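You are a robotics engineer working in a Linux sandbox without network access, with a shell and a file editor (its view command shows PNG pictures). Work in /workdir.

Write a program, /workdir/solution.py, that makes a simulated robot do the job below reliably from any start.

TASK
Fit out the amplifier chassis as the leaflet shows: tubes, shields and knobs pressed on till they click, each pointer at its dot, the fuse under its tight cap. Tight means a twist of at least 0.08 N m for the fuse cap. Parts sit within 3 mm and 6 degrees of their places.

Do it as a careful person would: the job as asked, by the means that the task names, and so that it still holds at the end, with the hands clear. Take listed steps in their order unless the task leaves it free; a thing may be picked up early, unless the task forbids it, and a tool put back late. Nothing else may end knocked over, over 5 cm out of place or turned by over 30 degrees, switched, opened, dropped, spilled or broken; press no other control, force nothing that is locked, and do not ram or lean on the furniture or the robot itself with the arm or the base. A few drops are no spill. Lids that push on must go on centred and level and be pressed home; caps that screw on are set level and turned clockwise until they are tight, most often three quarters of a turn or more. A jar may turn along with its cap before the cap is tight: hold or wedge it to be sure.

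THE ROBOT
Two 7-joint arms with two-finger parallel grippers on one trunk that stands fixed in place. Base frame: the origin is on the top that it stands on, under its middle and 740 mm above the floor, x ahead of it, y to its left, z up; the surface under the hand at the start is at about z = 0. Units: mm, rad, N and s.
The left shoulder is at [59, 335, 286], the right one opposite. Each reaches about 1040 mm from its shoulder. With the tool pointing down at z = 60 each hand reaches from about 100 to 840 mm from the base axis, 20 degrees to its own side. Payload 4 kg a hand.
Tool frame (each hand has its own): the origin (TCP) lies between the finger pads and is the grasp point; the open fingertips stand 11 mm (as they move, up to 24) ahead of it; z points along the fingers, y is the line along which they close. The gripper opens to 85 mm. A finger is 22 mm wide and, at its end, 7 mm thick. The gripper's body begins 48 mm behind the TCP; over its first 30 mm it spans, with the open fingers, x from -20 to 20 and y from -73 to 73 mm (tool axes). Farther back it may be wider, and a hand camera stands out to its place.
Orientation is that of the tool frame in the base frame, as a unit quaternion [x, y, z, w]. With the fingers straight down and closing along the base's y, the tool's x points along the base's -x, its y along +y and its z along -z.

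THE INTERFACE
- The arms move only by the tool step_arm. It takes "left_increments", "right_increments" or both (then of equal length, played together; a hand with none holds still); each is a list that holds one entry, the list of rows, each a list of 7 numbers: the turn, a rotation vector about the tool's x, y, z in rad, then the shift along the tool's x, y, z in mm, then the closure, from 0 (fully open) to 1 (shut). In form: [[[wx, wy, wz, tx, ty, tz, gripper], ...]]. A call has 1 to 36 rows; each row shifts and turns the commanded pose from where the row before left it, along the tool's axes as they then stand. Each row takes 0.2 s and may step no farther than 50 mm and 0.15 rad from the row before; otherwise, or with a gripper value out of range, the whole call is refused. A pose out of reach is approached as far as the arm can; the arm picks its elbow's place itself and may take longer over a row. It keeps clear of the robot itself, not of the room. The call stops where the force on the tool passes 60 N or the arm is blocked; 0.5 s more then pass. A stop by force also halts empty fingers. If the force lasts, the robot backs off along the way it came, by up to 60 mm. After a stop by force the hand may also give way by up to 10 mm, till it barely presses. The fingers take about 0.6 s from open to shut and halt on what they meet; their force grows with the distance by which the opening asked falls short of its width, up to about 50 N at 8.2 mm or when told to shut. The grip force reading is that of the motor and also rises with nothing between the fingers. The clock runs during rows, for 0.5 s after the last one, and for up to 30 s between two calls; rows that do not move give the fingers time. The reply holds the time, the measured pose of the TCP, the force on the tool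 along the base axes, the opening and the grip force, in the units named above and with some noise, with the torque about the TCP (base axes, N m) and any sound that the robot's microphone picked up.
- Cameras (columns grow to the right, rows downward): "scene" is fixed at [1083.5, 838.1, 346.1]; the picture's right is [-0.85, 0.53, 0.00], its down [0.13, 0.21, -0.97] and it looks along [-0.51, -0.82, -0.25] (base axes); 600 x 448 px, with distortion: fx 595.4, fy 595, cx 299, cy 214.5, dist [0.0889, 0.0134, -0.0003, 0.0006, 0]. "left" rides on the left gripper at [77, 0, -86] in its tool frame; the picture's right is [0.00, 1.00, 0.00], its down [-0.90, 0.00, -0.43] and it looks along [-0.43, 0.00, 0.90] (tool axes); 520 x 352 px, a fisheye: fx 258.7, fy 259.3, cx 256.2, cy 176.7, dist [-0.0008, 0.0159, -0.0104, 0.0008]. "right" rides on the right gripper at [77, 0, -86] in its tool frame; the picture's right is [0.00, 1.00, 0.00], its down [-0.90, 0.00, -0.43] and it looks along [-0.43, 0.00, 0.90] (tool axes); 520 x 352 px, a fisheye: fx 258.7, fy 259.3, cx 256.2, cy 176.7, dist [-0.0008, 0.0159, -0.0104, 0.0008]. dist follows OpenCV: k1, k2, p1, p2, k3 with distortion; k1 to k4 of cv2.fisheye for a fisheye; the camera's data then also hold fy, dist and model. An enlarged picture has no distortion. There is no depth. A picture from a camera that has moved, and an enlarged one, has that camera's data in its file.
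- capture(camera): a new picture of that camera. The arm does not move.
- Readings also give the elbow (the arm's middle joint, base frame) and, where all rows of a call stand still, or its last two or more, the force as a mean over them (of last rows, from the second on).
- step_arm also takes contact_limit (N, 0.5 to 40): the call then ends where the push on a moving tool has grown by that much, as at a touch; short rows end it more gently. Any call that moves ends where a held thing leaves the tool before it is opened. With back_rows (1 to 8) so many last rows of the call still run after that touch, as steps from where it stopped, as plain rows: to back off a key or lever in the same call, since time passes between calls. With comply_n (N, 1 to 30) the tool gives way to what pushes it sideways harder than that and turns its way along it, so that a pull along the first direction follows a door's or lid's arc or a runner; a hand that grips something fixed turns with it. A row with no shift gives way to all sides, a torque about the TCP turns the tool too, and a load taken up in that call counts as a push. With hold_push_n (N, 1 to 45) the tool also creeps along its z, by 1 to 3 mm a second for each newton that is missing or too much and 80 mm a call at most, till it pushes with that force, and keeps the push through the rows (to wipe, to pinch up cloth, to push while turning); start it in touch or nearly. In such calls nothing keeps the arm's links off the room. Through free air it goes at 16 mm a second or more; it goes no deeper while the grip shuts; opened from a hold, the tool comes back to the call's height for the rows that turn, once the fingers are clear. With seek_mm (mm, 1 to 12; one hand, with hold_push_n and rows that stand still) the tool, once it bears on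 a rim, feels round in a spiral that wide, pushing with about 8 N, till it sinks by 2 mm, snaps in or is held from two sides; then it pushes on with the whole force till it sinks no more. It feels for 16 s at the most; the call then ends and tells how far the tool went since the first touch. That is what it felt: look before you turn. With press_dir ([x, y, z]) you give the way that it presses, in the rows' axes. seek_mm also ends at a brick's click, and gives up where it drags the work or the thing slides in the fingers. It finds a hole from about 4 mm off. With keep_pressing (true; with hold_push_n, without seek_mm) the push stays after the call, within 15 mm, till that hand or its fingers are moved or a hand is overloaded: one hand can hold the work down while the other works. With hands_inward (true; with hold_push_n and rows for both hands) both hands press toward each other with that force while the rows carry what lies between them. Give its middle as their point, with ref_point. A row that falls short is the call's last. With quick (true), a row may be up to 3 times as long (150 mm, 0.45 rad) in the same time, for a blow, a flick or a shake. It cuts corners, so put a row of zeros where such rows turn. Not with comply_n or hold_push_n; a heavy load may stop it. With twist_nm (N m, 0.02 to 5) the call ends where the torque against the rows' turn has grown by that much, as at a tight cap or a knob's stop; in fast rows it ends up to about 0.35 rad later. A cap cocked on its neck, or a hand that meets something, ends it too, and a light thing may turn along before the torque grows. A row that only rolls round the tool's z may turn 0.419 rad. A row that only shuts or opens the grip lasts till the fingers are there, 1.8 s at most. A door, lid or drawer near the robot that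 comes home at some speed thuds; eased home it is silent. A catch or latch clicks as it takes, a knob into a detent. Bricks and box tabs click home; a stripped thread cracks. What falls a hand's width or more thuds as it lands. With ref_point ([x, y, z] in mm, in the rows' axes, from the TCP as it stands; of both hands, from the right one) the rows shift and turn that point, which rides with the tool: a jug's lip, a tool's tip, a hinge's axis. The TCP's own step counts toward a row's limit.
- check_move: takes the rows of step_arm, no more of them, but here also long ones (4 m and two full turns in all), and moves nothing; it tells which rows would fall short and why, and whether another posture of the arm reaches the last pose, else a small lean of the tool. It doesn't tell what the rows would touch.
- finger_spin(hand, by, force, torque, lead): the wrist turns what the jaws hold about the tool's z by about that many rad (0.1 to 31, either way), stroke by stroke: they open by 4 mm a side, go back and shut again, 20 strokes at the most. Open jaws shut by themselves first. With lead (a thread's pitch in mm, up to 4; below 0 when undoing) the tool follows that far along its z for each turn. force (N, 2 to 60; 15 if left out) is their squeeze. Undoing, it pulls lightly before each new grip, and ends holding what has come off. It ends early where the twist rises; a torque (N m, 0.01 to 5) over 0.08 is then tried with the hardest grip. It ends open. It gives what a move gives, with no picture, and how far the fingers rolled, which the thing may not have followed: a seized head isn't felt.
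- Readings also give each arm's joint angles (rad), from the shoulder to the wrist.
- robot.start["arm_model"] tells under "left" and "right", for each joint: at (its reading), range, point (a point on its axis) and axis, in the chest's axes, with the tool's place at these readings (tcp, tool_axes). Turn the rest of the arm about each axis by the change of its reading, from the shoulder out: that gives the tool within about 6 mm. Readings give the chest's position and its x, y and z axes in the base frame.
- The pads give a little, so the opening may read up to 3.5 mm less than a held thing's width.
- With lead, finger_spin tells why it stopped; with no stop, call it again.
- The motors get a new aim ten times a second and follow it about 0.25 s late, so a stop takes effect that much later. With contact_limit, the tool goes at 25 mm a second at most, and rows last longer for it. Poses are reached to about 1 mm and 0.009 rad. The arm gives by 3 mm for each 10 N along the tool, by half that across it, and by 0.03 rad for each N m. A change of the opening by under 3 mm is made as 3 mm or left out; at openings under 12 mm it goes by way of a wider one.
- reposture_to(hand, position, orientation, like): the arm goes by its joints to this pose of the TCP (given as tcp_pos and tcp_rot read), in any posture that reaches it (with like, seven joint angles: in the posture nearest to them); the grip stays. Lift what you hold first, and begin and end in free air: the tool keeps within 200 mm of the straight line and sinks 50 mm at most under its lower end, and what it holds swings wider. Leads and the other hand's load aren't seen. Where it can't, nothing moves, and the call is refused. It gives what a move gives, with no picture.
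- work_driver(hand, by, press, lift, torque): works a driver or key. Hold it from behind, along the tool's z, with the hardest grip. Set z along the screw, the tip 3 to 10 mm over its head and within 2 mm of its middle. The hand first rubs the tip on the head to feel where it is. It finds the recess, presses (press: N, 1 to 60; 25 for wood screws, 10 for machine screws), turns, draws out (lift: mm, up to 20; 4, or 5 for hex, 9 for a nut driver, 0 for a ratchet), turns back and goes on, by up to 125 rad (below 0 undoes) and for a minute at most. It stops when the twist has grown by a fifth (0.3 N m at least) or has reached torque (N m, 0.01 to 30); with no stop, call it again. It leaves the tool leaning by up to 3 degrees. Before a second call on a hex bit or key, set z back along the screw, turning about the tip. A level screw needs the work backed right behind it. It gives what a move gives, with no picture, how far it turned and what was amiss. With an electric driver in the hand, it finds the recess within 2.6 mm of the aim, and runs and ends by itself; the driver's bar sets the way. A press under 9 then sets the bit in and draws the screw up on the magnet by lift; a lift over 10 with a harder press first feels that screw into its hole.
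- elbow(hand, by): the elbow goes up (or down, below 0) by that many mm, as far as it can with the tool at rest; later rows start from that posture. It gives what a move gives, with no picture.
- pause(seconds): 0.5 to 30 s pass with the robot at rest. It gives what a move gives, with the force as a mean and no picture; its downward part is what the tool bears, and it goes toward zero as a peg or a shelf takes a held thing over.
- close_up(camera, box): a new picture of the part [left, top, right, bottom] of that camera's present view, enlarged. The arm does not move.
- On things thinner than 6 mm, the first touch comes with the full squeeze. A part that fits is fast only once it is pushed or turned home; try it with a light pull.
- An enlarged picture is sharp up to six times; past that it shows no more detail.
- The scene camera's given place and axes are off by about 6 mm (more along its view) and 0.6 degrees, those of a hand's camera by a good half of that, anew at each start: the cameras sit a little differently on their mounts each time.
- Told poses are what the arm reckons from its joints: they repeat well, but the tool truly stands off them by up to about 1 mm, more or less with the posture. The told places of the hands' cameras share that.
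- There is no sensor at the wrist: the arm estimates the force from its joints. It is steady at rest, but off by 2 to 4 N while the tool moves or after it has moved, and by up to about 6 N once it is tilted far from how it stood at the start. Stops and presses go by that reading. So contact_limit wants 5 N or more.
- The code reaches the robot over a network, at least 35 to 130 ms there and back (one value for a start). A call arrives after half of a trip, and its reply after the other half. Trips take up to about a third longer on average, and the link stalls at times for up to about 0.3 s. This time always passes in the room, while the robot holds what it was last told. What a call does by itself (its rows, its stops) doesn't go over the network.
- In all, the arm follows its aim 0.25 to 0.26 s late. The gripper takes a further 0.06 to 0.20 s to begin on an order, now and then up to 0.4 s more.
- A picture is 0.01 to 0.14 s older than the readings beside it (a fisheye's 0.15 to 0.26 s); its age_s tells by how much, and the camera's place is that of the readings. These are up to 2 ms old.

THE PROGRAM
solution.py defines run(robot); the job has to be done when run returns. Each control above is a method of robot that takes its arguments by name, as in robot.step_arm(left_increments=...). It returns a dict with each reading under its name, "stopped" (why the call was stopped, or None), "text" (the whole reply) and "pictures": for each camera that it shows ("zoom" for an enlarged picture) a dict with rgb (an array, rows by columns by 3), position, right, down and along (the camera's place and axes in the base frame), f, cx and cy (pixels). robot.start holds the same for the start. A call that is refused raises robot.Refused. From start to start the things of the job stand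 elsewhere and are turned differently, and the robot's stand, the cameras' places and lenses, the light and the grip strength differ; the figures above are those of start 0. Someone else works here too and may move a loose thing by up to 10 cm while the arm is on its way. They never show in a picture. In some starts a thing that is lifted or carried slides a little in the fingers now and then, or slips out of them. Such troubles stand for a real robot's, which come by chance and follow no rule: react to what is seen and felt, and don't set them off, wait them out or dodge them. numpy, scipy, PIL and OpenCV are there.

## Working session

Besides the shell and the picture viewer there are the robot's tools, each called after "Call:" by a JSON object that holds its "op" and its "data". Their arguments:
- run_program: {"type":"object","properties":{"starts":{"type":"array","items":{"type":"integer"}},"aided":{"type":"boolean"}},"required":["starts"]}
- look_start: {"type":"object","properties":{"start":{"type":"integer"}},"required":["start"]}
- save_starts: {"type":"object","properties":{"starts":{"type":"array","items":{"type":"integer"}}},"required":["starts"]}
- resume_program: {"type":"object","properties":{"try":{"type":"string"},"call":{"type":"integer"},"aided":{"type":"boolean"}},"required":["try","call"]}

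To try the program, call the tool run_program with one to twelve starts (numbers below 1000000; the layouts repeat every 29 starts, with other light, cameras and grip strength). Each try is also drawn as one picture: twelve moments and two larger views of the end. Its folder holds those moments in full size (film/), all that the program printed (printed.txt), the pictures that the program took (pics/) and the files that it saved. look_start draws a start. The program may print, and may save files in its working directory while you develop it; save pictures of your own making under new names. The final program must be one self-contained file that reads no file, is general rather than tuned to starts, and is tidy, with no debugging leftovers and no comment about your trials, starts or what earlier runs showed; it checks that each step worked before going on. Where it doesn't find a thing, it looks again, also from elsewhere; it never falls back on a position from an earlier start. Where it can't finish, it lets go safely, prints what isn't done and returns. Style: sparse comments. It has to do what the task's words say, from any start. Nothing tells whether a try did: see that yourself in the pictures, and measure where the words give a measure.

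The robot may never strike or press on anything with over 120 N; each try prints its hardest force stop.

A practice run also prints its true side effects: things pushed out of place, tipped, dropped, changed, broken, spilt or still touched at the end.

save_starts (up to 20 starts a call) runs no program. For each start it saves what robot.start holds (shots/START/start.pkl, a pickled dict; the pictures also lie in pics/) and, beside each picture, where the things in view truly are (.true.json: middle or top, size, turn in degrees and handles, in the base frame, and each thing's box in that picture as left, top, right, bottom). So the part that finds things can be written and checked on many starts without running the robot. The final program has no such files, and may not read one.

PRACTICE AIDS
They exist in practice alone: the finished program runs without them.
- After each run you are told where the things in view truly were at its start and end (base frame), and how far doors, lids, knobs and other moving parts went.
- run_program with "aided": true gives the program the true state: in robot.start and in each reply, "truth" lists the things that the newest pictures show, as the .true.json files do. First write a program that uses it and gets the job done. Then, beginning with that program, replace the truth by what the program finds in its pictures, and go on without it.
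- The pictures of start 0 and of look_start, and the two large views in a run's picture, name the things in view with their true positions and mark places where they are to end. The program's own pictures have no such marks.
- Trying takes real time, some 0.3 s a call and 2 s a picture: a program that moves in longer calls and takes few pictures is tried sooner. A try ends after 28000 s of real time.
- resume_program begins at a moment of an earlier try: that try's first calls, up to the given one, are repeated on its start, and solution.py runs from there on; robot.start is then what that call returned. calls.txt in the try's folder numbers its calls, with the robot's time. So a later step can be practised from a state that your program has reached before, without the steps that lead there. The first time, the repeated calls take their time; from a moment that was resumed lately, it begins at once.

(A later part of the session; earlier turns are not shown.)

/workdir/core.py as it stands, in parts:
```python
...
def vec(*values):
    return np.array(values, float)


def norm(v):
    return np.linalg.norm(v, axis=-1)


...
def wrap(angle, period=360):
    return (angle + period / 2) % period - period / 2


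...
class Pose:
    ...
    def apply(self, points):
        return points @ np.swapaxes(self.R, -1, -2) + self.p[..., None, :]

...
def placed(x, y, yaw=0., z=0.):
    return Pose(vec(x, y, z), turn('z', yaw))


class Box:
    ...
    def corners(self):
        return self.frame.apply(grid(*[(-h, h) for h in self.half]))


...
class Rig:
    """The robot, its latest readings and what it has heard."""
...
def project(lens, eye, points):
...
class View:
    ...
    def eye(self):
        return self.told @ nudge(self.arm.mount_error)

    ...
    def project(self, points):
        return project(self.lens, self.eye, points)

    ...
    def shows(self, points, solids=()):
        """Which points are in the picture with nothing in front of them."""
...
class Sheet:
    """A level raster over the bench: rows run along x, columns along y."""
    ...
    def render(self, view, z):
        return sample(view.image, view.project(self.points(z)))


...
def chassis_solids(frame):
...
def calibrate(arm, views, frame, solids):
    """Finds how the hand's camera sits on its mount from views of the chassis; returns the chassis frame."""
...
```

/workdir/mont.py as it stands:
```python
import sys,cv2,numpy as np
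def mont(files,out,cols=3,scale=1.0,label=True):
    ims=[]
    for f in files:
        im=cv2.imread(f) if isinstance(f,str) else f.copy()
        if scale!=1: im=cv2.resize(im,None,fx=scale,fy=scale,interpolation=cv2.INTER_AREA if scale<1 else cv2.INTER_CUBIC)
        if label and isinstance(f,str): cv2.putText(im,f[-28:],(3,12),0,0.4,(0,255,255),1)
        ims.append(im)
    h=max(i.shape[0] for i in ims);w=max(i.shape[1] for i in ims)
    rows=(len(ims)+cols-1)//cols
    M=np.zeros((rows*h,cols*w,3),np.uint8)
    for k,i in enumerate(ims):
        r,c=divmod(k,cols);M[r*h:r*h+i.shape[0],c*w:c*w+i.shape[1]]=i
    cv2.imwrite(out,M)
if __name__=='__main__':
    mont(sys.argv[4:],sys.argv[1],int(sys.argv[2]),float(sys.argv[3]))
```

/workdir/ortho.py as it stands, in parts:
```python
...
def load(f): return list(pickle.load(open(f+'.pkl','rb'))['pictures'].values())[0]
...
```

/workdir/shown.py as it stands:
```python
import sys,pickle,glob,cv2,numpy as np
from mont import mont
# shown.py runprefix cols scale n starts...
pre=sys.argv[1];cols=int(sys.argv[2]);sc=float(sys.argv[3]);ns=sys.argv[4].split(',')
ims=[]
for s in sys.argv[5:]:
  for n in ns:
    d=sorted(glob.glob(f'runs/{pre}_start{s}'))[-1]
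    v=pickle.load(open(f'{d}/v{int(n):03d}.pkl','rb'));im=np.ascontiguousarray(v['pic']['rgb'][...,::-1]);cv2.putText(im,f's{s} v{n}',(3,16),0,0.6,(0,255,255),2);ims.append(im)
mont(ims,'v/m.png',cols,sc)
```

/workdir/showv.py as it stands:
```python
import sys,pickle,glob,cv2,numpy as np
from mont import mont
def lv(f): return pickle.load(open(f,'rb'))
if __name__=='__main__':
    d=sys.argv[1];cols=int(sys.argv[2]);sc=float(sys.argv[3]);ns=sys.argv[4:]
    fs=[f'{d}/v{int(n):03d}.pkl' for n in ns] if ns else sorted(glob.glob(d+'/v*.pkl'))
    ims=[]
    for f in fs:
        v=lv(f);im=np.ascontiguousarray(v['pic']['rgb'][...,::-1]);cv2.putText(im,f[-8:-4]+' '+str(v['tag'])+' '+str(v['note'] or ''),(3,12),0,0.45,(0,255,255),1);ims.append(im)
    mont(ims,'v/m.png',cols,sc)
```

Call:
{"op": "run_program", "data": {"starts": [21,22,23,24,25,26,27,28], "aided": true}}

```text
start 21: the program ran to its end; ended at 55 s after 39 calls; force stops 0; side effects: none; picture: runs/014_start21/film.png
truly, at the start (base frame, mm): amplifier chassis middle [689.0, 6.0, 58.0], turned 92.0 degrees; cartridge fuse middle [761.0, -253.0, 22.0], turned 93.0 degrees; rectifier tube middle [565.0, -254.0, 16.0], turned -6.0 degrees; power tube middle [576.0, -336.0, 44.0], turned 38.0 degrees; power tube middle [412.0, -216.0, 16.0], turned -167.0 degrees; preamp tube middle [683.0, -402.0, 11.0], turned -108.0 degrees; preamp tube middle [721.0, -284.0, 41.0], turned 93.0 degrees; preamp tube middle [718.0, -226.0, 41.0], turned 93.0 degrees; tube shield middle [553.0, 258.0, 15.0], turned -100.0 degrees; tube shield middle [493.0, 363.0, 15.0], turned 107.0 degrees; tube shield middle [561.0, 351.0, 15.0], turned 74.0 degrees; fuse cap middle [775.0, 324.0,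 12.0], turned -21.0 degrees; red pointer knob middle [627.0, 355.0, 9.0], turned -22.0 degrees; black pointer knob middle [690.0, 228.0, 9.0], turned 170.0 degrees; black pointer knob middle [768.0, 401.0, 9.0], turned 173.0 degrees; cream pointer knob middle [546.0, 160.0, 9.0], turned -108.0 degrees
truly, at the end (base frame, mm): amplifier chassis middle [689.0, 6.0, 58.0], turned 92.0 degrees; cartridge fuse middle [761.0, -253.0, 22.0], turned 93.0 degrees; rectifier tube middle [565.0, -254.0, 16.0], turned -6.0 degrees; power tube middle [576.0, -336.0, 44.0], turned 38.0 degrees; power tube middle [412.0, -216.0, 16.0], turned -167.0 degrees; preamp tube middle [683.0, -402.0, 11.0], turned -108.0 degrees; preamp tube middle [721.0, -284.0, 41.0], turned 93.0 degrees; preamp tube middle [718.0, -226.0, 41.0], turned 93.0 degrees; tube shield middle [553.0, 258.0, 15.0], turned -100.0 degrees; tube shield middle [493.0, 363.0, 15.0], turned 107.0 degrees; tube shield middle [561.0, 351.0, 15.0], turned 74.0 degrees; fuse cap middle [775.0, 324.0, 12.0], turned -21.0 degrees; red pointer knob middle [627.0, 355.0, 9.0], turned -22.0 degrees; black pointer knob middle [690.0, 228.0, 9.0], turned 170.0 degrees; black pointer knob middle [768.0, 401.0, 9.0], turned 173.0 degrees; cream pointer knob middle [546.0, 160.0, 9.0], turned -108.0 degrees
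chassis 0.7992425 [690.    8.2   0. ] 1.5000000000000002
chassis 0.7558859 [692.5  10.    0. ] 1.5000000000000002
[692.05066126  10.64555597   7.97401334] 1.5518927034315986 0.9947643979057592

start 22: the program ran to its end; ended at 58 s after 39 calls; force stops 0; side effects: none; picture: runs/014_start22/film.png
truly, at the start (base frame, mm): amplifier chassis middle [700.0, 70.0, 58.0], turned 90.0 degrees; cartridge fuse middle [772.0, -206.0, 22.0], turned 90.0 degrees; rectifier tube middle [594.0, -229.0, 16.0], turned -111.0 degrees; power tube middle [773.0, -350.0, 16.0], turned -114.0 degrees; power tube middle [606.0, -161.0, 16.0], turned 177.0 degrees; preamp tube middle [730.0, -293.0, 41.0], turned 90.0 degrees; preamp tube middle [730.0, -235.0, 41.0], turned 90.0 degrees; preamp tube middle [738.0, -136.0, 11.0], turned 174.0 degrees; tube shield middle [632.0, 321.0, 15.0], turned 60.0 degrees; tube shield middle [439.0, 381.0, 15.0], turned 26.0 degrees; tube shield middle [523.0, 405.0, 15.0], turned -2.0 degrees; fuse cap middle [835.0, 307.0, 12.0], turned 99.0 degrees; red pointer knob middle [709.0, 390.0, 9.0], turned 140.0 degrees; black pointer knob middle [770.0, 328.0, 9.0], turned 52.0 degrees; black pointer knob middle [832.0, 454.0, 9.0], turned -26.0 degrees; cream pointer knob middle [698.0, 328.0, 9.0], turned 142.0 degrees
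truly, at the end (base frame, mm): amplifier chassis middle [700.0, 70.0, 58.0], turned 90.0 degrees; cartridge fuse middle [772.0, -206.0, 22.0], turned 90.0 degrees; rectifier tube middle [594.0, -229.0, 16.0], turned -111.0 degrees; power tube middle [773.0, -350.0, 16.0], turned -114.0 degrees; power tube middle [606.0, -161.0, 16.0], turned 177.0 degrees; preamp tube middle [730.0, -293.0, 41.0], turned 90.0 degrees; preamp tube middle [730.0, -235.0, 41.0], turned 90.0 degrees; preamp tube middle [738.0, -136.0, 11.0], turned 174.0 degrees; tube shield middle [632.0, 321.0, 15.0], turned 60.0 degrees; tube shield middle [439.0, 381.0, 15.0], turned 26.0 degrees; tube shield middle [523.0, 405.0, 15.0], turned -2.0 degrees; fuse cap middle [835.0, 307.0, 12.0], turned 99.0 degrees; red pointer knob middle [709.0, 390.0, 9.0], turned 140.0 degrees; black pointer knob middle [770.0, 328.0, 9.0], turned 52.0 degrees; black pointer knob middle [832.0, 454.0, 9.0], turned -26.0 degrees; cream pointer knob middle [698.0, 328.0, 9.0], turned 142.0 degrees
chassis 0.80785465 [707.5  67.8   0. ] 0.0
chassis 0.7508386 [705.   66.5   0. ] 0.0
[705.48663433  66.26799987   0.93951898] -0.06346423257016255 0.9201030927835051

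start 23: the program ran to its end; ended at 56 s after 38 calls; force stops 0; side effects: none; picture: runs/014_start23/film.png
truly, at the start (base frame, mm): amplifier chassis middle [753.0, 401.0, 58.0], turned 93.0 degrees; cartridge fuse middle [772.0, 144.0, 22.0], turned 90.0 degrees; rectifier tube middle [606.0, 90.0, 16.0], turned 93.0 degrees; power tube middle [685.0, 10.0, 16.0], turned -103.0 degrees; power tube middle [569.0, 197.0, 16.0], turned -3.0 degrees; preamp tube middle [704.0, -34.0, 11.0], turned -54.0 degrees; preamp tube middle [730.0, 115.0, 41.0], turned 90.0 degrees; preamp tube middle [730.0, 173.0, 41.0], turned 90.0 degrees; tube shield middle [623.0, 632.0, 32.0], turned 104.0 degrees; tube shield middle [599.0, 708.0, 32.0], turned 109.0 degrees; tube shield middle [686.0, 802.0, 15.0], turned 91.0 degrees; fuse cap middle [792.0, 744.0, 12.0], turned -138.0 degrees; red pointer knob middle [613.0, 761.0, 9.0], turned 154.0 degrees; black pointer knob middle [844.0, 664.0, 9.0], turned -31.0 degrees; black pointer knob middle [775.0, 688.0, 9.0], turned 122.0 degrees; cream pointer knob middle [600.0, 556.0, 9.0], turned 141.0 degrees
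truly, at the end (base frame, mm): amplifier chassis middle [753.0, 401.0, 58.0], turned 93.0 degrees; cartridge fuse middle [772.0, 144.0, 22.0], turned 90.0 degrees; rectifier tube middle [606.0, 90.0, 16.0], turned 93.0 degrees; power tube middle [685.0, 10.0, 16.0], turned -103.0 degrees; power tube middle [569.0, 197.0, 16.0], turned -3.0 degrees; preamp tube middle [704.0, -34.0, 11.0], turned -54.0 degrees; preamp tube middle [730.0, 115.0, 41.0], turned 90.0 degrees; preamp tube middle [730.0, 173.0, 41.0], turned 90.0 degrees; tube shield middle [623.0, 632.0, 32.0], turned 104.0 degrees; tube shield middle [599.0, 708.0, 32.0], turned 109.0 degrees; tube shield middle [686.0, 802.0, 15.0], turned 91.0 degrees; fuse cap middle [792.0, 744.0, 12.0], turned -138.0 degrees; red pointer knob middle [613.0, 761.0, 9.0], turned 154.0 degrees; black pointer knob middle [844.0, 664.0, 9.0], turned -31.0 degrees; black pointer knob middle [775.0, 688.0, 9.0], turned 122.0 degrees; cream pointer knob middle [600.0, 556.0, 9.0], turned 141.0 degrees
chassis 0.77721643 [755.  402.7   0. ] 1.5000000000000002
chassis 0.7203688 [757.5 402.9   0. ] 3.0000000000000004
[756.92206425 402.67381137  -5.35332315] 3.214946966017336 0.9821428571428571

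start 24: the program ran to its end; ended at 55 s after 39 calls; force stops 0; side effects: none; picture: runs/014_start24/film.png
truly, at the start (base frame, mm): amplifier chassis middle [626.0, 11.0, 58.0], turned 91.0 degrees; cartridge fuse middle [774.0, -288.0, 22.0], turned 82.0 degrees; rectifier tube middle [664.0, -301.0, 48.0], turned 82.0 degrees; power tube middle [596.0, -344.0, 16.0], turned 136.0 degrees; power tube middle [672.0, -243.0, 54.0], turned 82.0 degrees; preamp tube middle [690.0, -433.0, 11.0], turned 2.0 degrees; preamp tube middle [728.0, -310.0, 41.0], turned 82.0 degrees; preamp tube middle [737.0, -253.0, 41.0], turned 82.0 degrees; tube shield middle [563.0, 258.0, 15.0], turned 114.0 degrees; tube shield middle [564.0, 337.0, 32.0], turned 105.0 degrees; tube shield middle [569.0, 400.0, 15.0], turned 160.0 degrees; fuse cap middle [718.0, 400.0, 12.0], turned -31.0 degrees; red pointer knob middle [765.0, 327.0, 9.0], turned -52.0 degrees; black pointer knob middle [800.0, 249.0, 9.0], turned -53.0 degrees; black pointer knob middle [672.0, 334.0, 9.0], turned 18.0 degrees; cream pointer knob middle [638.0, 237.0, 9.0], turned -112.0 degrees
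truly, at the end (base frame, mm): amplifier chassis middle [626.0, 11.0, 58.0], turned 91.0 degrees; cartridge fuse middle [774.0, -288.0, 22.0], turned 82.0 degrees; rectifier tube middle [664.0, -301.0, 48.0], turned 82.0 degrees; power tube middle [596.0, -344.0, 16.0], turned 136.0 degrees; power tube middle [672.0, -243.0, 54.0], turned 82.0 degrees; preamp tube middle [690.0, -433.0, 11.0], turned 2.0 degrees; preamp tube middle [728.0, -310.0, 41.0], turned 82.0 degrees; preamp tube middle [737.0, -253.0, 41.0], turned 82.0 degrees; tube shield middle [563.0, 258.0, 15.0], turned 114.0 degrees; tube shield middle [564.0, 337.0, 32.0], turned 105.0 degrees; tube shield middle [569.0, 400.0, 15.0], turned 160.0 degrees; fuse cap middle [718.0, 400.0, 12.0], turned -31.0 degrees; red pointer knob middle [765.0, 327.0, 9.0], turned -52.0 degrees; black pointer knob middle [800.0, 249.0, 9.0], turned -53.0 degrees; black pointer knob middle [672.0, 334.0, 9.0], turned 18.0 degrees; cream pointer knob middle [638.0, 237.0, 9.0], turned -112.0 degrees
chassis 0.68689585 [625.   10.5   0. ] 3.0000000000000004
chassis 0.74509215 [625.   11.2   0. ] 1.5000000000000002
[624.80827998  11.63038156  -2.60579939] 1.7468525063391944 0.9816272965879265

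start 25: the program ran to its end; ended at 56 s after 39 calls; force stops 0; side effects: none; picture: runs/014_start25/film.png
truly, at the start (base frame, mm): amplifier chassis middle [678.0, 0.0, 58.0], turned 88.0 degrees; rectifier tube middle [479.0, -202.0, 16.0], turned -108.0 degrees; power tube middle [542.0, -373.0, 17.0], turned 91.0 degrees; power tube middle [644.0, -234.0, 54.0], turned 90.0 degrees; preamp tube middle [655.0, -428.0, 11.0], turned -96.0 degrees; preamp tube middle [709.0, -292.0, 41.0], turned 90.0 degrees; preamp tube middle [709.0, -234.0, 41.0], turned 90.0 degrees; tube shield middle [588.0, 301.0, 15.0], turned 58.0 degrees; tube shield middle [367.0, 334.0, 15.0], turned 11.0 degrees; tube shield middle [509.0, 373.0, 15.0], turned 10.0 degrees; fuse cap middle [783.0, 302.0, 12.0], turned 178.0 degrees; red pointer knob middle [759.0, 351.0, 9.0], turned 171.0 degrees; black pointer knob middle [719.0, 275.0, 9.0], turned 135.0 degrees; black pointer knob middle [673.0, 343.0, 9.0], turned 56.0 degrees; cream pointer knob middle [670.0, 218.0, 9.0], turned 47.0 degrees; amplifier leaflet middle [396.0, 70.0, 133.0], turned 90.0 degrees
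truly, at the end (base frame, mm): amplifier chassis middle [678.0, 0.0, 58.0], turned 88.0 degrees; cartridge fuse middle [751.0, -263.0, 22.0], turned 90.0 degrees; rectifier tube middle [479.0, -202.0, 16.0], turned -108.0 degrees; power tube middle [542.0, -373.0, 17.0], turned 91.0 degrees; power tube middle [644.0, -234.0, 54.0], turned 90.0 degrees; preamp tube middle [655.0, -428.0, 11.0], turned -96.0 degrees; preamp tube middle [709.0, -292.0, 41.0], turned 90.0 degrees; preamp tube middle [709.0, -234.0, 41.0], turned 90.0 degrees; tube shield middle [588.0, 301.0, 15.0], turned 58.0 degrees; tube shield middle [367.0, 334.0, 15.0], turned 11.0 degrees; tube shield middle [509.0, 373.0, 15.0], turned 10.0 degrees; fuse cap middle [783.0, 302.0, 12.0], turned 178.0 degrees; red pointer knob middle [759.0, 351.0, 9.0], turned 171.0 degrees; black pointer knob middle [719.0, 275.0, 9.0], turned 135.0 degrees; black pointer knob middle [673.0, 343.0, 9.0], turned 56.0 degrees; cream pointer knob middle [670.0, 218.0, 9.0], turned 47.0 degrees
chassis 0.7780636 [672.5  -1.8   0. ] -1.5000000000000002
chassis 0.72566664 [6.725e+02 1.000e-01 0.000e+00] -3.0000000000000004
[673.50203087  -1.6343009   -2.22882563] -2.237608208649327 0.9844155844155844

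start 26: the program ran to its end; ended at 49 s after 38 calls; force stops 0; side effects: none; picture: runs/014_start26/film.png
truly, at the start (base frame, mm): amplifier chassis middle [667.0, 480.0, 58.0], turned 88.0 degrees; cartridge fuse middle [675.0, 162.0, 22.0], turned 70.0 degrees; rectifier tube middle [565.0, 171.0, 48.0], turned 70.0 degrees; power tube middle [501.0, 57.0, 16.0], turned -158.0 degrees; power tube middle [474.0, 235.0, 16.0], turned -57.0 degrees; preamp tube middle [597.0, 50.0, 11.0], turned 133.0 degrees; preamp tube middle [626.0, 149.0, 41.0], turned 70.0 degrees; preamp tube middle [636.0, 249.0, 11.0], turned 76.0 degrees; tube shield middle [495.0, 663.0, 15.0], turned -91.0 degrees; tube shield middle [524.0, 754.0, 15.0], turned -90.0 degrees; tube shield middle [436.0, 834.0, 15.0], turned 145.0 degrees; fuse cap middle [687.0, 817.0, 12.0], turned 135.0 degrees; red pointer knob middle [632.0, 777.0, 9.0], turned 100.0 degrees; black pointer knob middle [578.0, 757.0, 9.0], turned 155.0 degrees; black pointer knob middle [547.0, 863.0, 9.0], turned -76.0 degrees; cream pointer knob middle [618.0, 703.0, 9.0], turned -152.0 degrees
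truly, at the end (base frame, mm): amplifier chassis middle [667.0, 480.0, 58.0], turned 88.0 degrees; cartridge fuse middle [675.0, 162.0, 22.0], turned 70.0 degrees; rectifier tube middle [565.0, 171.0, 48.0], turned 70.0 degrees; power tube middle [501.0, 57.0, 16.0], turned -158.0 degrees; power tube middle [474.0, 235.0, 16.0], turned -57.0 degrees; preamp tube middle [597.0, 50.0, 11.0], turned 133.0 degrees; preamp tube middle [626.0, 149.0, 41.0], turned 70.0 degrees; preamp tube middle [636.0, 249.0, 11.0], turned 76.0 degrees; tube shield middle [495.0, 663.0, 15.0], turned -91.0 degrees; tube shield middle [524.0, 754.0, 15.0], turned -90.0 degrees; tube shield middle [436.0, 834.0, 15.0], turned 145.0 degrees; fuse cap middle [687.0, 817.0, 12.0], turned 135.0 degrees; red pointer knob middle [632.0, 777.0, 9.0], turned 100.0 degrees; black pointer knob middle [578.0, 757.0, 9.0], turned 155.0 degrees; black pointer knob middle [547.0, 863.0, 9.0], turned -76.0 degrees; cream pointer knob middle [618.0, 703.0, 9.0], turned -152.0 degrees
chassis 0.7545487 [667.5 485.    0. ] -1.5000000000000002
chassis 0.7454073 [667.5 482.2   0. ] -1.5000000000000002
[668.69655843 481.37218226   7.11915626] -1.6441353706538038 0.9948979591836735

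start 27: the program ran to its end; ended at 50 s after 38 calls; force stops 0; side effects: none; picture: runs/014_start27/film.png
truly, at the start (base frame, mm): amplifier chassis middle [637.0, 457.0, 58.0], turned 92.0 degrees; rectifier tube middle [500.0, 97.0, 16.0], turned -156.0 degrees; power tube middle [529.0, 16.0, 16.0], turned -92.0 degrees; power tube middle [565.0, 223.0, 54.0], turned 90.0 degrees; preamp tube middle [653.0, 35.0, 11.0], turned -172.0 degrees; preamp tube middle [630.0, 165.0, 41.0], turned 90.0 degrees; preamp tube middle [630.0, 223.0, 41.0], turned 90.0 degrees; tube shield middle [493.0, 681.0, 15.0], turned -70.0 degrees; tube shield middle [525.0, 759.0, 15.0], turned -167.0 degrees; tube shield middle [536.0, 834.0, 15.0], turned -81.0 degrees; fuse cap middle [700.0, 800.0, 12.0], turned 163.0 degrees; red pointer knob middle [616.0, 766.0, 9.0], turned 123.0 degrees; black pointer knob middle [726.0, 697.0, 9.0], turned -171.0 degrees; black pointer knob middle [653.0, 855.0, 9.0], turned -149.0 degrees; cream pointer knob middle [644.0, 712.0, 9.0], turned 114.0 degrees; amplifier leaflet middle [349.0, 550.0, 133.0], turned 91.0 degrees
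truly, at the end (base frame, mm): amplifier chassis middle [637.0, 457.0, 58.0], turned 92.0 degrees; cartridge fuse middle [672.0, 194.0, 22.0], turned 90.0 degrees; rectifier tube middle [500.0, 97.0, 16.0], turned -156.0 degrees; power tube middle [529.0, 16.0, 16.0], turned -92.0 degrees; power tube middle [565.0, 223.0, 54.0], turned 90.0 degrees; preamp tube middle [653.0, 35.0, 11.0], turned -172.0 degrees; preamp tube middle [630.0, 165.0, 41.0], turned 90.0 degrees; preamp tube middle [630.0, 223.0, 41.0], turned 90.0 degrees; tube shield middle [493.0, 681.0, 15.0], turned -70.0 degrees; tube shield middle [525.0, 759.0, 15.0], turned -167.0 degrees; tube shield middle [536.0, 834.0, 15.0], turned -81.0 degrees; fuse cap middle [700.0, 800.0, 12.0], turned 163.0 degrees; red pointer knob middle [616.0, 766.0, 9.0], turned 123.0 degrees; black pointer knob middle [726.0, 697.0, 9.0], turned -171.0 degrees; black pointer knob middle [653.0, 855.0, 9.0], turned -149.0 degrees; cream pointer knob middle [644.0, 712.0, 9.0], turned 114.0 degrees
chassis 0.7073411 [645.  459.1   0. ] 1.5000000000000002
chassis 0.74038965 [642.5 459.    0. ] 1.5000000000000002
[642.59690706 457.90037826   1.80794092] 2.2832537040097964 0.9923469387755102

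start 28: the program ran to its end; ended at 51 s after 38 calls; force stops 0; side effects: none; picture: runs/014_start28/film.png
truly, at the start (base frame, mm): amplifier chassis middle [558.0, 520.0, 58.0], turned -91.0 degrees; cartridge fuse middle [672.0, 244.0, 22.0], turned 90.0 degrees; rectifier tube middle [565.0, 215.0, 48.0], turned 90.0 degrees; power tube middle [506.0, 112.0, 16.0], turned -168.0 degrees; power tube middle [461.0, 267.0, 16.0], turned 13.0 degrees; preamp tube middle [652.0, 82.0, 11.0], turned -131.0 degrees; preamp tube middle [630.0, 215.0, 41.0], turned 90.0 degrees; preamp tube middle [630.0, 273.0, 41.0], turned 90.0 degrees; tube shield middle [521.0, 736.0, 32.0], turned 81.0 degrees; tube shield middle [461.0, 821.0, 32.0], turned 77.0 degrees; tube shield middle [444.0, 885.0, 15.0], turned -15.0 degrees; fuse cap middle [674.0, 846.0, 12.0], turned -109.0 degrees; red pointer knob middle [695.0, 737.0, 9.0], turned 144.0 degrees; black pointer knob middle [692.0, 634.0, 9.0], turned 93.0 degrees; black pointer knob middle [559.0, 872.0, 9.0], turned 177.0 degrees; cream pointer knob middle [587.0, 800.0, 9.0], turned 37.0 degrees
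truly, at the end (base frame, mm): amplifier chassis middle [558.0, 520.0, 58.0], turned -91.0 degrees; cartridge fuse middle [672.0, 244.0, 22.0], turned 90.0 degrees; rectifier tube middle [565.0, 215.0, 48.0], turned 90.0 degrees; power tube middle [506.0, 112.0, 16.0], turned -168.0 degrees; power tube middle [461.0, 267.0, 16.0], turned 13.0 degrees; preamp tube middle [652.0, 82.0, 11.0], turned -131.0 degrees; preamp tube middle [630.0, 215.0, 41.0], turned 90.0 degrees; preamp tube middle [630.0, 273.0, 41.0], turned 90.0 degrees; tube shield middle [521.0, 736.0, 32.0], turned 81.0 degrees; tube shield middle [461.0, 821.0, 32.0], turned 77.0 degrees; tube shield middle [444.0, 885.0, 15.0], turned -15.0 degrees; fuse cap middle [674.0, 846.0, 12.0], turned -109.0 degrees; red pointer knob middle [695.0, 737.0, 9.0], turned 144.0 degrees; black pointer knob middle [692.0, 634.0, 9.0], turned 93.0 degrees; black pointer knob middle [559.0, 872.0, 9.0], turned 177.0 degrees; cream pointer knob middle [587.0, 800.0, 9.0], turned 37.0 degrees
chassis 0.56336844 [560.  521.6   0. ] -179.50000000000003
chassis 0.66493 [557.5 521.3   0. ] 179.0
[555.53911771 522.01349051  -3.56571702] 178.78532976640452 0.9626666666666667
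```

```bash
cd /workdir && mkdir -p ds && for s in $(seq 0 28); do ln -sfn $(ls -d $PWD/runs/01[234]_start$s) ds/$s; done
cat > off.py <<'E'
import pickle,glob,json,numpy as np,cv2,types,os
from core import *
from mont import mont
np.set_printoptions(precision=2,suppress=True,linewidth=200)
class FakeRobot:
    class Refused(Exception): pass
    def __init__(s,start): s.start=start
def rig_of(s):
    return Rig(FakeRobot(pickle.load(open(f'/workdir/shots/{s%29}/start.pkl','rb'))))
def load_view(f,rig,own_err=False):
    d=pickle.load(open(f,'rb'));arm=rig.arms[d['side']=='right']
    rig.reply=dict(rig.reply);rig.reply[d['side']+'_finger_gap']=d['gap']
    if own_err: arm.mount_error=d['err']
    v=View(d['pic'],arm);v.d=d;v.name=f;return v
def views(s,rig=None):
    rig=rig or rig_of(s)
    return rig,[load_view(f,rig) for f in sorted(glob.glob(f'/workdir/ds/{s}/v*.pkl'))]
def truth(s):
    out={}
    L=[t for f in sorted(glob.glob(f'/workdir/ds/{s}/v*.pkl')) for t in pickle.load(open(f,'rb'))['truth'] or []]
    for t in L: out[(t['name'],tuple(t['centre']))]=t
    return list(out.values())
def true_chassis(s):
    t=[t for t in truth(s) if 'chassis' in t['name']][0]
    return placed(*t['centre'][:2],t['yaw']-90)@placed(1.2,0)
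def bgr(v): return np.ascontiguousarray(v.lens['rgb'][...,::-1]).copy()
def draw_pts(im,v,P,c=(0,255,0),k=1):
    for q in v.project(np.array(P,float).reshape(-1,3)):
        if np.isfinite(q).all() and np.abs(q).max()<3000: cv2.circle(im,tuple(int(x) for x in np.round((q+.5)*k-.5)),0,c,-1)
def draw_box(im,v,b,c=(0,255,0),k=1):
    C=b.corners()
    for i in range(8):
        for j in (1,2,4):
            if not i&j: draw_pts(im,v,np.linspace(C[i],C[i|j],40),c,k)
E
cat > t1.py <<'E'
from off import *
import time
errs={}
for s in range(29):
    rig,V=views(s);C=true_chassis(s);t=time.time()
    out=[]
    for arm in rig.arms:
        vs=[v for v in V if v.arm is arm]
        if not vs: continue
        try: F=calibrate(arm,vs,C+vec(3,-2,0),chassis_solids(C)[1:5])
        except Trouble as e: out.append(f'{arm.side} {e}');continue
        out.append(f'{arm.side[0]} {arm.mount_error} d {(F.p-C.p)[:2]} {wrap(F.yaw-C.yaw):.2f}')
        errs[s,arm.side]=arm.mount_error
    print(s,*out,round(time.time()-t,1))
pickle.dump(errs,open('errs.pkl','wb'))
E
python3 t1.py; python3 -c "
from off import *
print(set(t['name'] for s in range(29) for t in truth(s)))
for s in range(29): print(s,[(t['centre'],t['size'],t['yaw']) for t in truth(s) if 'leaflet' in t['name'] or 'block' in t['name']],len(truth(s)))" | head -12
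```

```text
0 l [-1.05 -1.86 -3.11  0.23 -0.03 -0.35] d [-0.87  0.77] 0.02 r [ 2.89  0.23  2.5  -0.17  0.33 -0.19] d [ 0.38 -1.42] -0.04 1.3
1 l [-2.17 -1.48 -2.25  0.17 -0.09 -0.16] d [ 1.09 -0.63] -0.33 1.5
2 l [-0.13 -2.41  4.05 -0.42 -0.04 -0.13] d [ 1.02 -1.01] 0.36 r [ 0.03  0.04  2.77  0.08 -0.17  0.16] d [ 1.38 -0.09] 0.49 2.1
3 l [ 2.34  2.53 -4.92 -0.1   0.58 -0.03] d [2.08 1.87] 0.53 1.7
4 left too few clear views of the chassis r [ 0.65  0.27 -1.46  0.25  0.12 -0.22] d [ 3.06 -2.04] -0.14 0.8
5 l [-1.14  1.64 -3.67 -0.19  0.35  0.14] d [-0.21 -1.45] -0.21 right too few clear views of the chassis 1.5
6 l [-2.59  1.26  0.7   0.45  0.47 -0.03] d [1.2  2.11] -0.05 0.7
7 l [-3.6   1.18 -0.86  0.04  0.23  0.22] d [0.54 0.1 ] -0.48 r [-0.5  -1.63  0.94 -0.06  0.19 -0.06] d [ 2.42 -0.66] -0.42 0.9
8 l [ 4.22  2.46  2.66  0.26  0.   -0.31] d [1.49 0.74] -0.26 0.8
9 l [ 1.78 -0.95  5.52 -0.19  0.    0.45] d [ 0.37 -1.56] 0.32 0.8
10 l [-0.22  3.63 -6.87  0.16  0.3  -0.24] d [0.44 0.93] 0.26 r [ 2.67  0.84 -6.   -0.18 -0.07 -0.11] d [0.54 0.28] 0.26 1.6
11 l [-0.17 -5.08  7.34 -0.01  0.06 -0.03] d [-0.21 -0.98] -0.20 r [-1.02 -0.78  6.91 -0.07 -0.2  -0.07] d [ 4.16 -0.32] -0.14 1.5
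12 l [ 0.72  1.54 -1.82 -0.31  0.34  0.02] d [-2.23 -2.79] -0.22 r [ 2.81 -0.18 -0.38  0.12 -0.13  0.03] d [1.45 0.22] 0.09 1.6
13 l [ 2.17 -2.78  2.51 -0.13  0.41  0.1 ] d [0.62 0.76] 0.03 0.9
14 l [-2.3  -0.19 -0.85 -0.03  0.12 -0.16] d [1.27 1.11] 0.10 r [ 1.53  1.25 -3.48  0.02 -0.12 -0.08] d [4.26 0.28] -0.12 1.3
15 l [-1.85  2.77  4.27 -0.06 -0.17  0.27] d [ 0.76 -0.05] 0.09 0.9
16 l [-0.28  4.36 -5.38  0.21 -0.08  0.04] d [0.24 0.86] -0.35 r [ 1.7   1.22 -7.2   0.36 -0.37 -0.22] d [ 1.88 -0.36] -0.28 1.4
17 l [ 0.2  -0.14 -1.51 -0.06  0.   -0.4 ] d [1.71 0.59] -0.32 r [-0.64  5.34 -2.11  0.11 -0.2  -0.05] d [1.87 1.24] -0.33 1.3
18 l [ 0.7   1.9  -6.48  0.15 -0.1  -0.08] d [1.19 1.14] 0.20 r [ 2.3   0.83 -2.77 -0.02  0.26  0.13] d [ 1.58 -1.01] 0.04 1.2
19 l [1.18 2.26 7.96 0.08 0.15 0.08] d [1.29 1.26] -0.18 1.1
20 l [-1.43  1.28  0.56  0.06 -0.11  0.06] d [0.59 0.07] 0.19 r [ 0.4  -0.77  0.96 -0.25  0.1   0.01] d [1.76 0.75] 0.29 2.5
21 l [ 3.86 -1.55  8.21 -0.01  0.24 -0.07] d [ 0.98 -0.96] -0.36 r [-0.3  -1.17  3.39  0.1   0.06  0.07] d [2.08 0.01] -0.27 1.3
22 l [-1.78  3.94  0.95 -0.2  -0.17 -0.03] d [0.48 1.16] -0.06 r [-2.77 -0.14  6.94  0.08  0.25  0.03] d [ 2.01 -0.04] -0.11 1.4
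23 l [ 0.58  2.26 -4.49  0.17  0.21 -0.04] d [ 1.98 -0.72] 0.25 0.7
24 l [-1.5  -1.96 -2.33  0.17 -0.17  0.19] d [1.69 1.42] 0.54 r [-1.64  1.33  4.57 -0.19  0.27  0.4 ] d [1.16 3.98] 0.27 1.7
25 l [ 0.81  0.38 -1.9   0.4  -0.44 -0.24] d [-2.24 -0.67] 0.01 r [ 0.06  0.03  6.11  0.22  0.23 -0.13] d [-1.62  1.54] 0.28 2.4
26 l [ 1.48  0.39  6.68 -0.06 -0.    0.3 ] d [0.35 0.59] 0.05 2.9
27 l [ 0.24  2.6   1.74  0.01 -0.15 -0.33] d [1.72 1.43] 0.58 1.0
28 l [-0.33  1.36 -3.75 -0.03  0.45 -0.01] d [-1.58 -0.71] -0.25 0.9
{'magnet block', 'black pointer knob', 'teal tape mailer tuck flap', 'amplifier chassis', 'rectifier tube', 'red pointer knob', 'power tube', 'pickup leaflet', 'fuse cap', 'cream pointer knob', 'amplifier leaflet', 'tube block', 'preamp tube', 'tube shield', 'cartridge fuse'}
0 [] 16
1 [] 16
2 [([424.0, -480.0, 133.0], [420.0, 193.0, 265.0], -90.0)] 17
3 [([215.0, -505.0, 8.0], [145.0, 66.0, 16.0], -90.0), ([347.0, 570.0, 133.0], [420.0, 193.0, 265.0], 90.0)] 18
4 [] 16
5 [] 16
6 [([407.0, 370.0, 133.0], [420.0, 193.0, 265.0], 87.0), ([265.0, -605.0, 8.0], [145.0, 66.0, 16.0], -90.0), ([424.0, -80.0, 133.0], [420.0, 193.0, 265.0], -90.0)] 19
7 [([474.0, -430.0, 133.0], [420.0, 193.0, 265.0], -90.0)] 17
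8 [([265.0, -605.0, 8.0], [145.0, 66.0, 16.0], -90.0), ([396.0, 470.0, 133.0], [420.0, 193.0, 265.0], 90.0)] 18
9 [] 16
10 [] 16
```

```bash
cd /workdir && cat > t2.py <<'E'
from off import *
errs=pickle.load(open('errs.pkl','rb'))
ims=[]
for s in range(29):
    rig,V=views(s);T=truth(s)
    for a in rig.arms: a.mount_error=errs.get((s,a.side),np.zeros(6))
    for t in T:
        if t['name']=='preamp tube' and t['tilt']>45:
            c=vec(*t['centre']);vs=[v for v in V if v.lens.get('model')!='fisheye' and v.shows(c[None])[0]]
            v=min(vs,key=lambda v:norm((v.eye.p-c)[:2]))
            im=Sheet(c[0]+vec(-55,55),c[1]+vec(-55,55),0.5).render(v,11)[::-1,::-1,::-1]
            im=np.ascontiguousarray((255*(im/255)**0.7).astype(np.uint8));cv2.putText(im,f'{s} {int(norm((v.eye.p-c)[:2]))}',(3,14),0,0.5,(0,255,255),1);ims.append(im)
mont(ims,'v/m.png',8)
E
python3 t2.py
```

```text
(no output)
```

View /workdir/v/m.png

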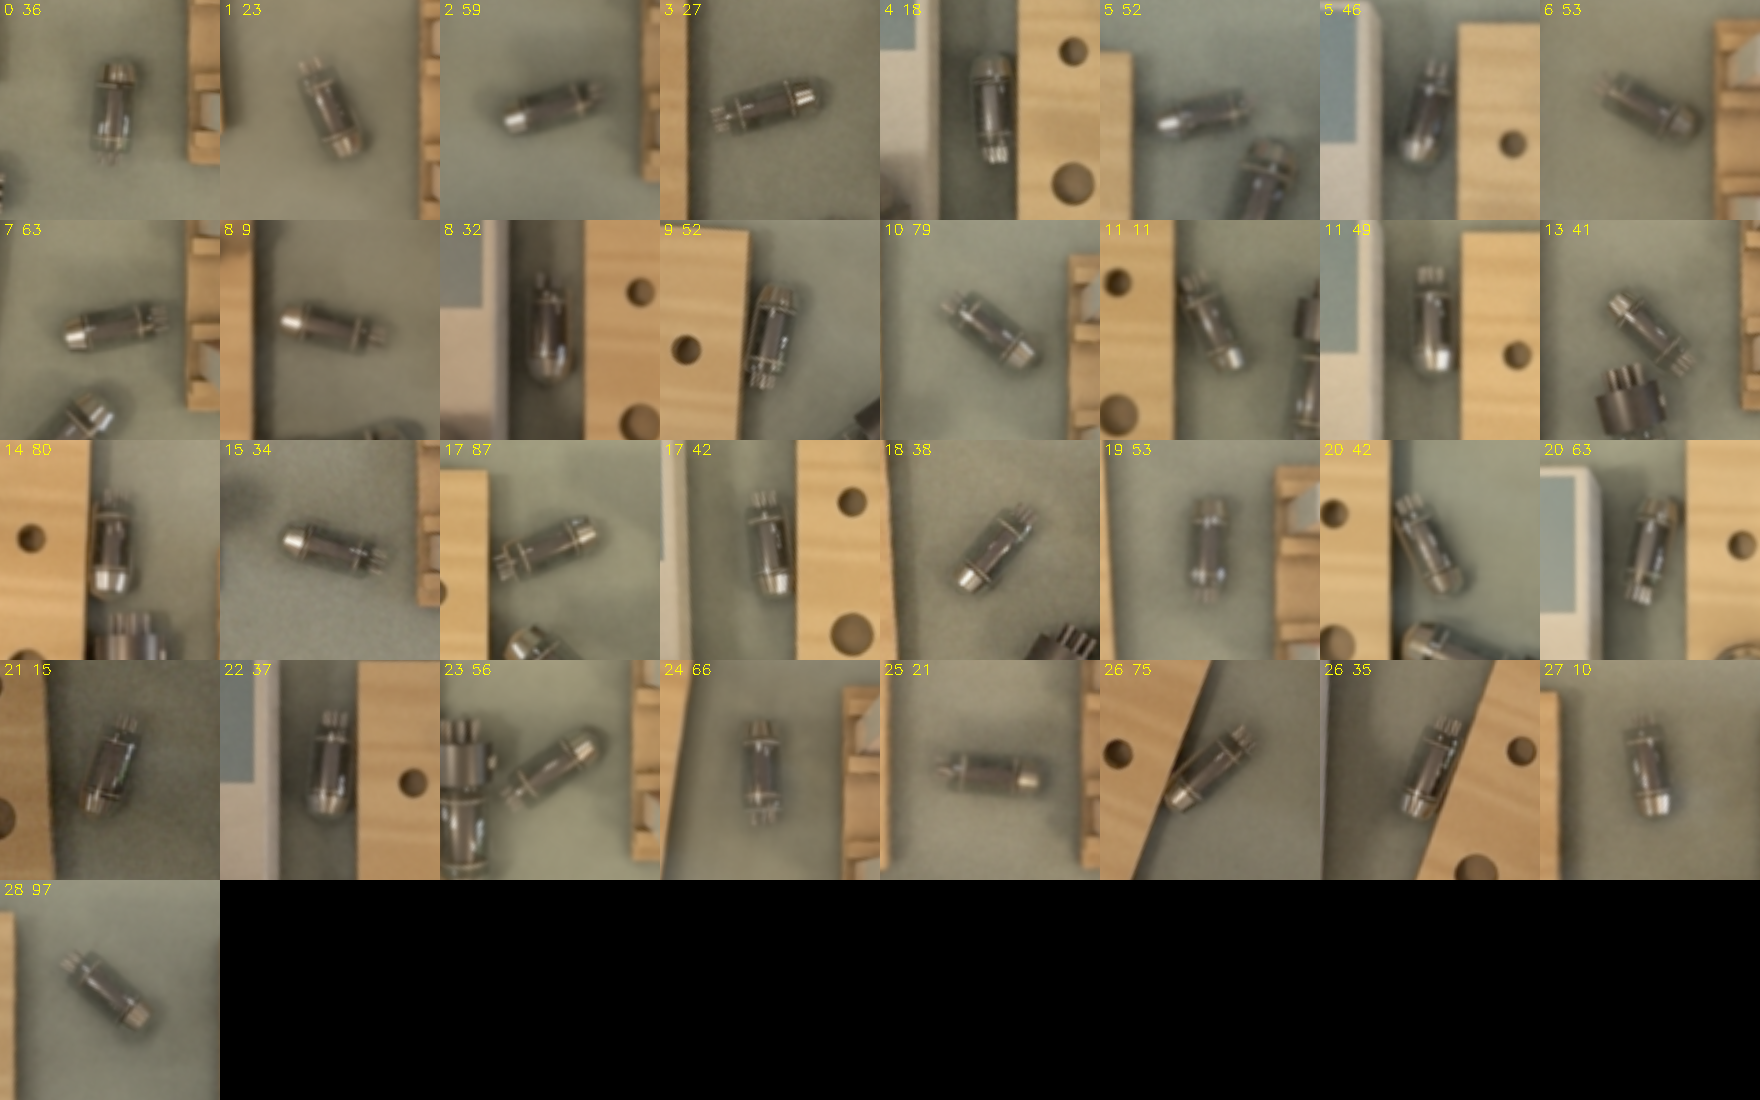

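```bash
cd /workdir && cat > t3.py <<'E'
from off import *
errs=pickle.load(open('errs.pkl','rb'))
for s in range(29): print(s,[(t['name'][:4],t['centre'][:2],t['yaw']) for t in truth(s) if 'leaflet' in t['name'] or 'tube block' in t['name']],end='; ')
s=6
rig,V=views(s);T=truth(s)
for a in rig.arms: a.mount_error=errs.get((s,a.side),np.zeros(6))
ims=[]
for n in (6,9,13,15):
    v=V[n-1];k=1.8;im=cv2.resize(bgr(v),None,fx=k,fy=k,interpolation=cv2.INTER_CUBIC)
    for t in T:
        if 'leaflet' in t['name']:
            F=placed(*t['centre'][:2],t['yaw']+90)  # +x = back
            draw_box(im,v,Box(F,(-96.5,96.5),(-210,210),(0,0.1)),k=k)
            draw_pts(im,v,F.apply(np.linspace((-92,-210,0),(42,-210,265),60)),(0,0,255),k);draw_pts(im,v,F.apply(np.linspace((-92,210,0),(42,210,265),60)),(0,0,255),k)
            draw_pts(im,v,F.apply(np.linspace((42,-210,265),(42,210,265),60)),(0,0,255),k)
    ims.append(im)
mont(ims,'v/m.png',2)
E
python3 t3.py
```

```text
0 []; 1 []; 2 [('pick', [424.0, -480.0], -90.0)]; 3 [('ampl', [347.0, 570.0], 90.0)]; 4 []; 5 []; 6 [('ampl', [407.0, 370.0], 87.0), ('pick', [424.0, -80.0], -90.0)]; 7 [('pick', [474.0, -430.0], -90.0)]; 8 [('ampl', [396.0, 470.0], 90.0)]; 9 []; 10 []; 11 []; 12 [('pick', [424.0, -480.0], -90.0)]; 13 []; 14 []; 15 []; 16 []; 17 []; 18 []; 19 [('ampl', [398.0, 418.0], 90.0), ('pick', [424.0, -130.0], -90.0)]; 20 []; 21 []; 22 []; 23 []; 24 []; 25 [('pick', [423.0, -480.0], -90.0)]; 26 [('ampl', [347.0, 520.0], 90.0)]; 27 [('tube', [610.0, 165.0], 90.0), ('ampl', [349.0, 550.0], 91.0), ('pick', [374.0, -30.0], -90.0)]; 28 []; 
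```

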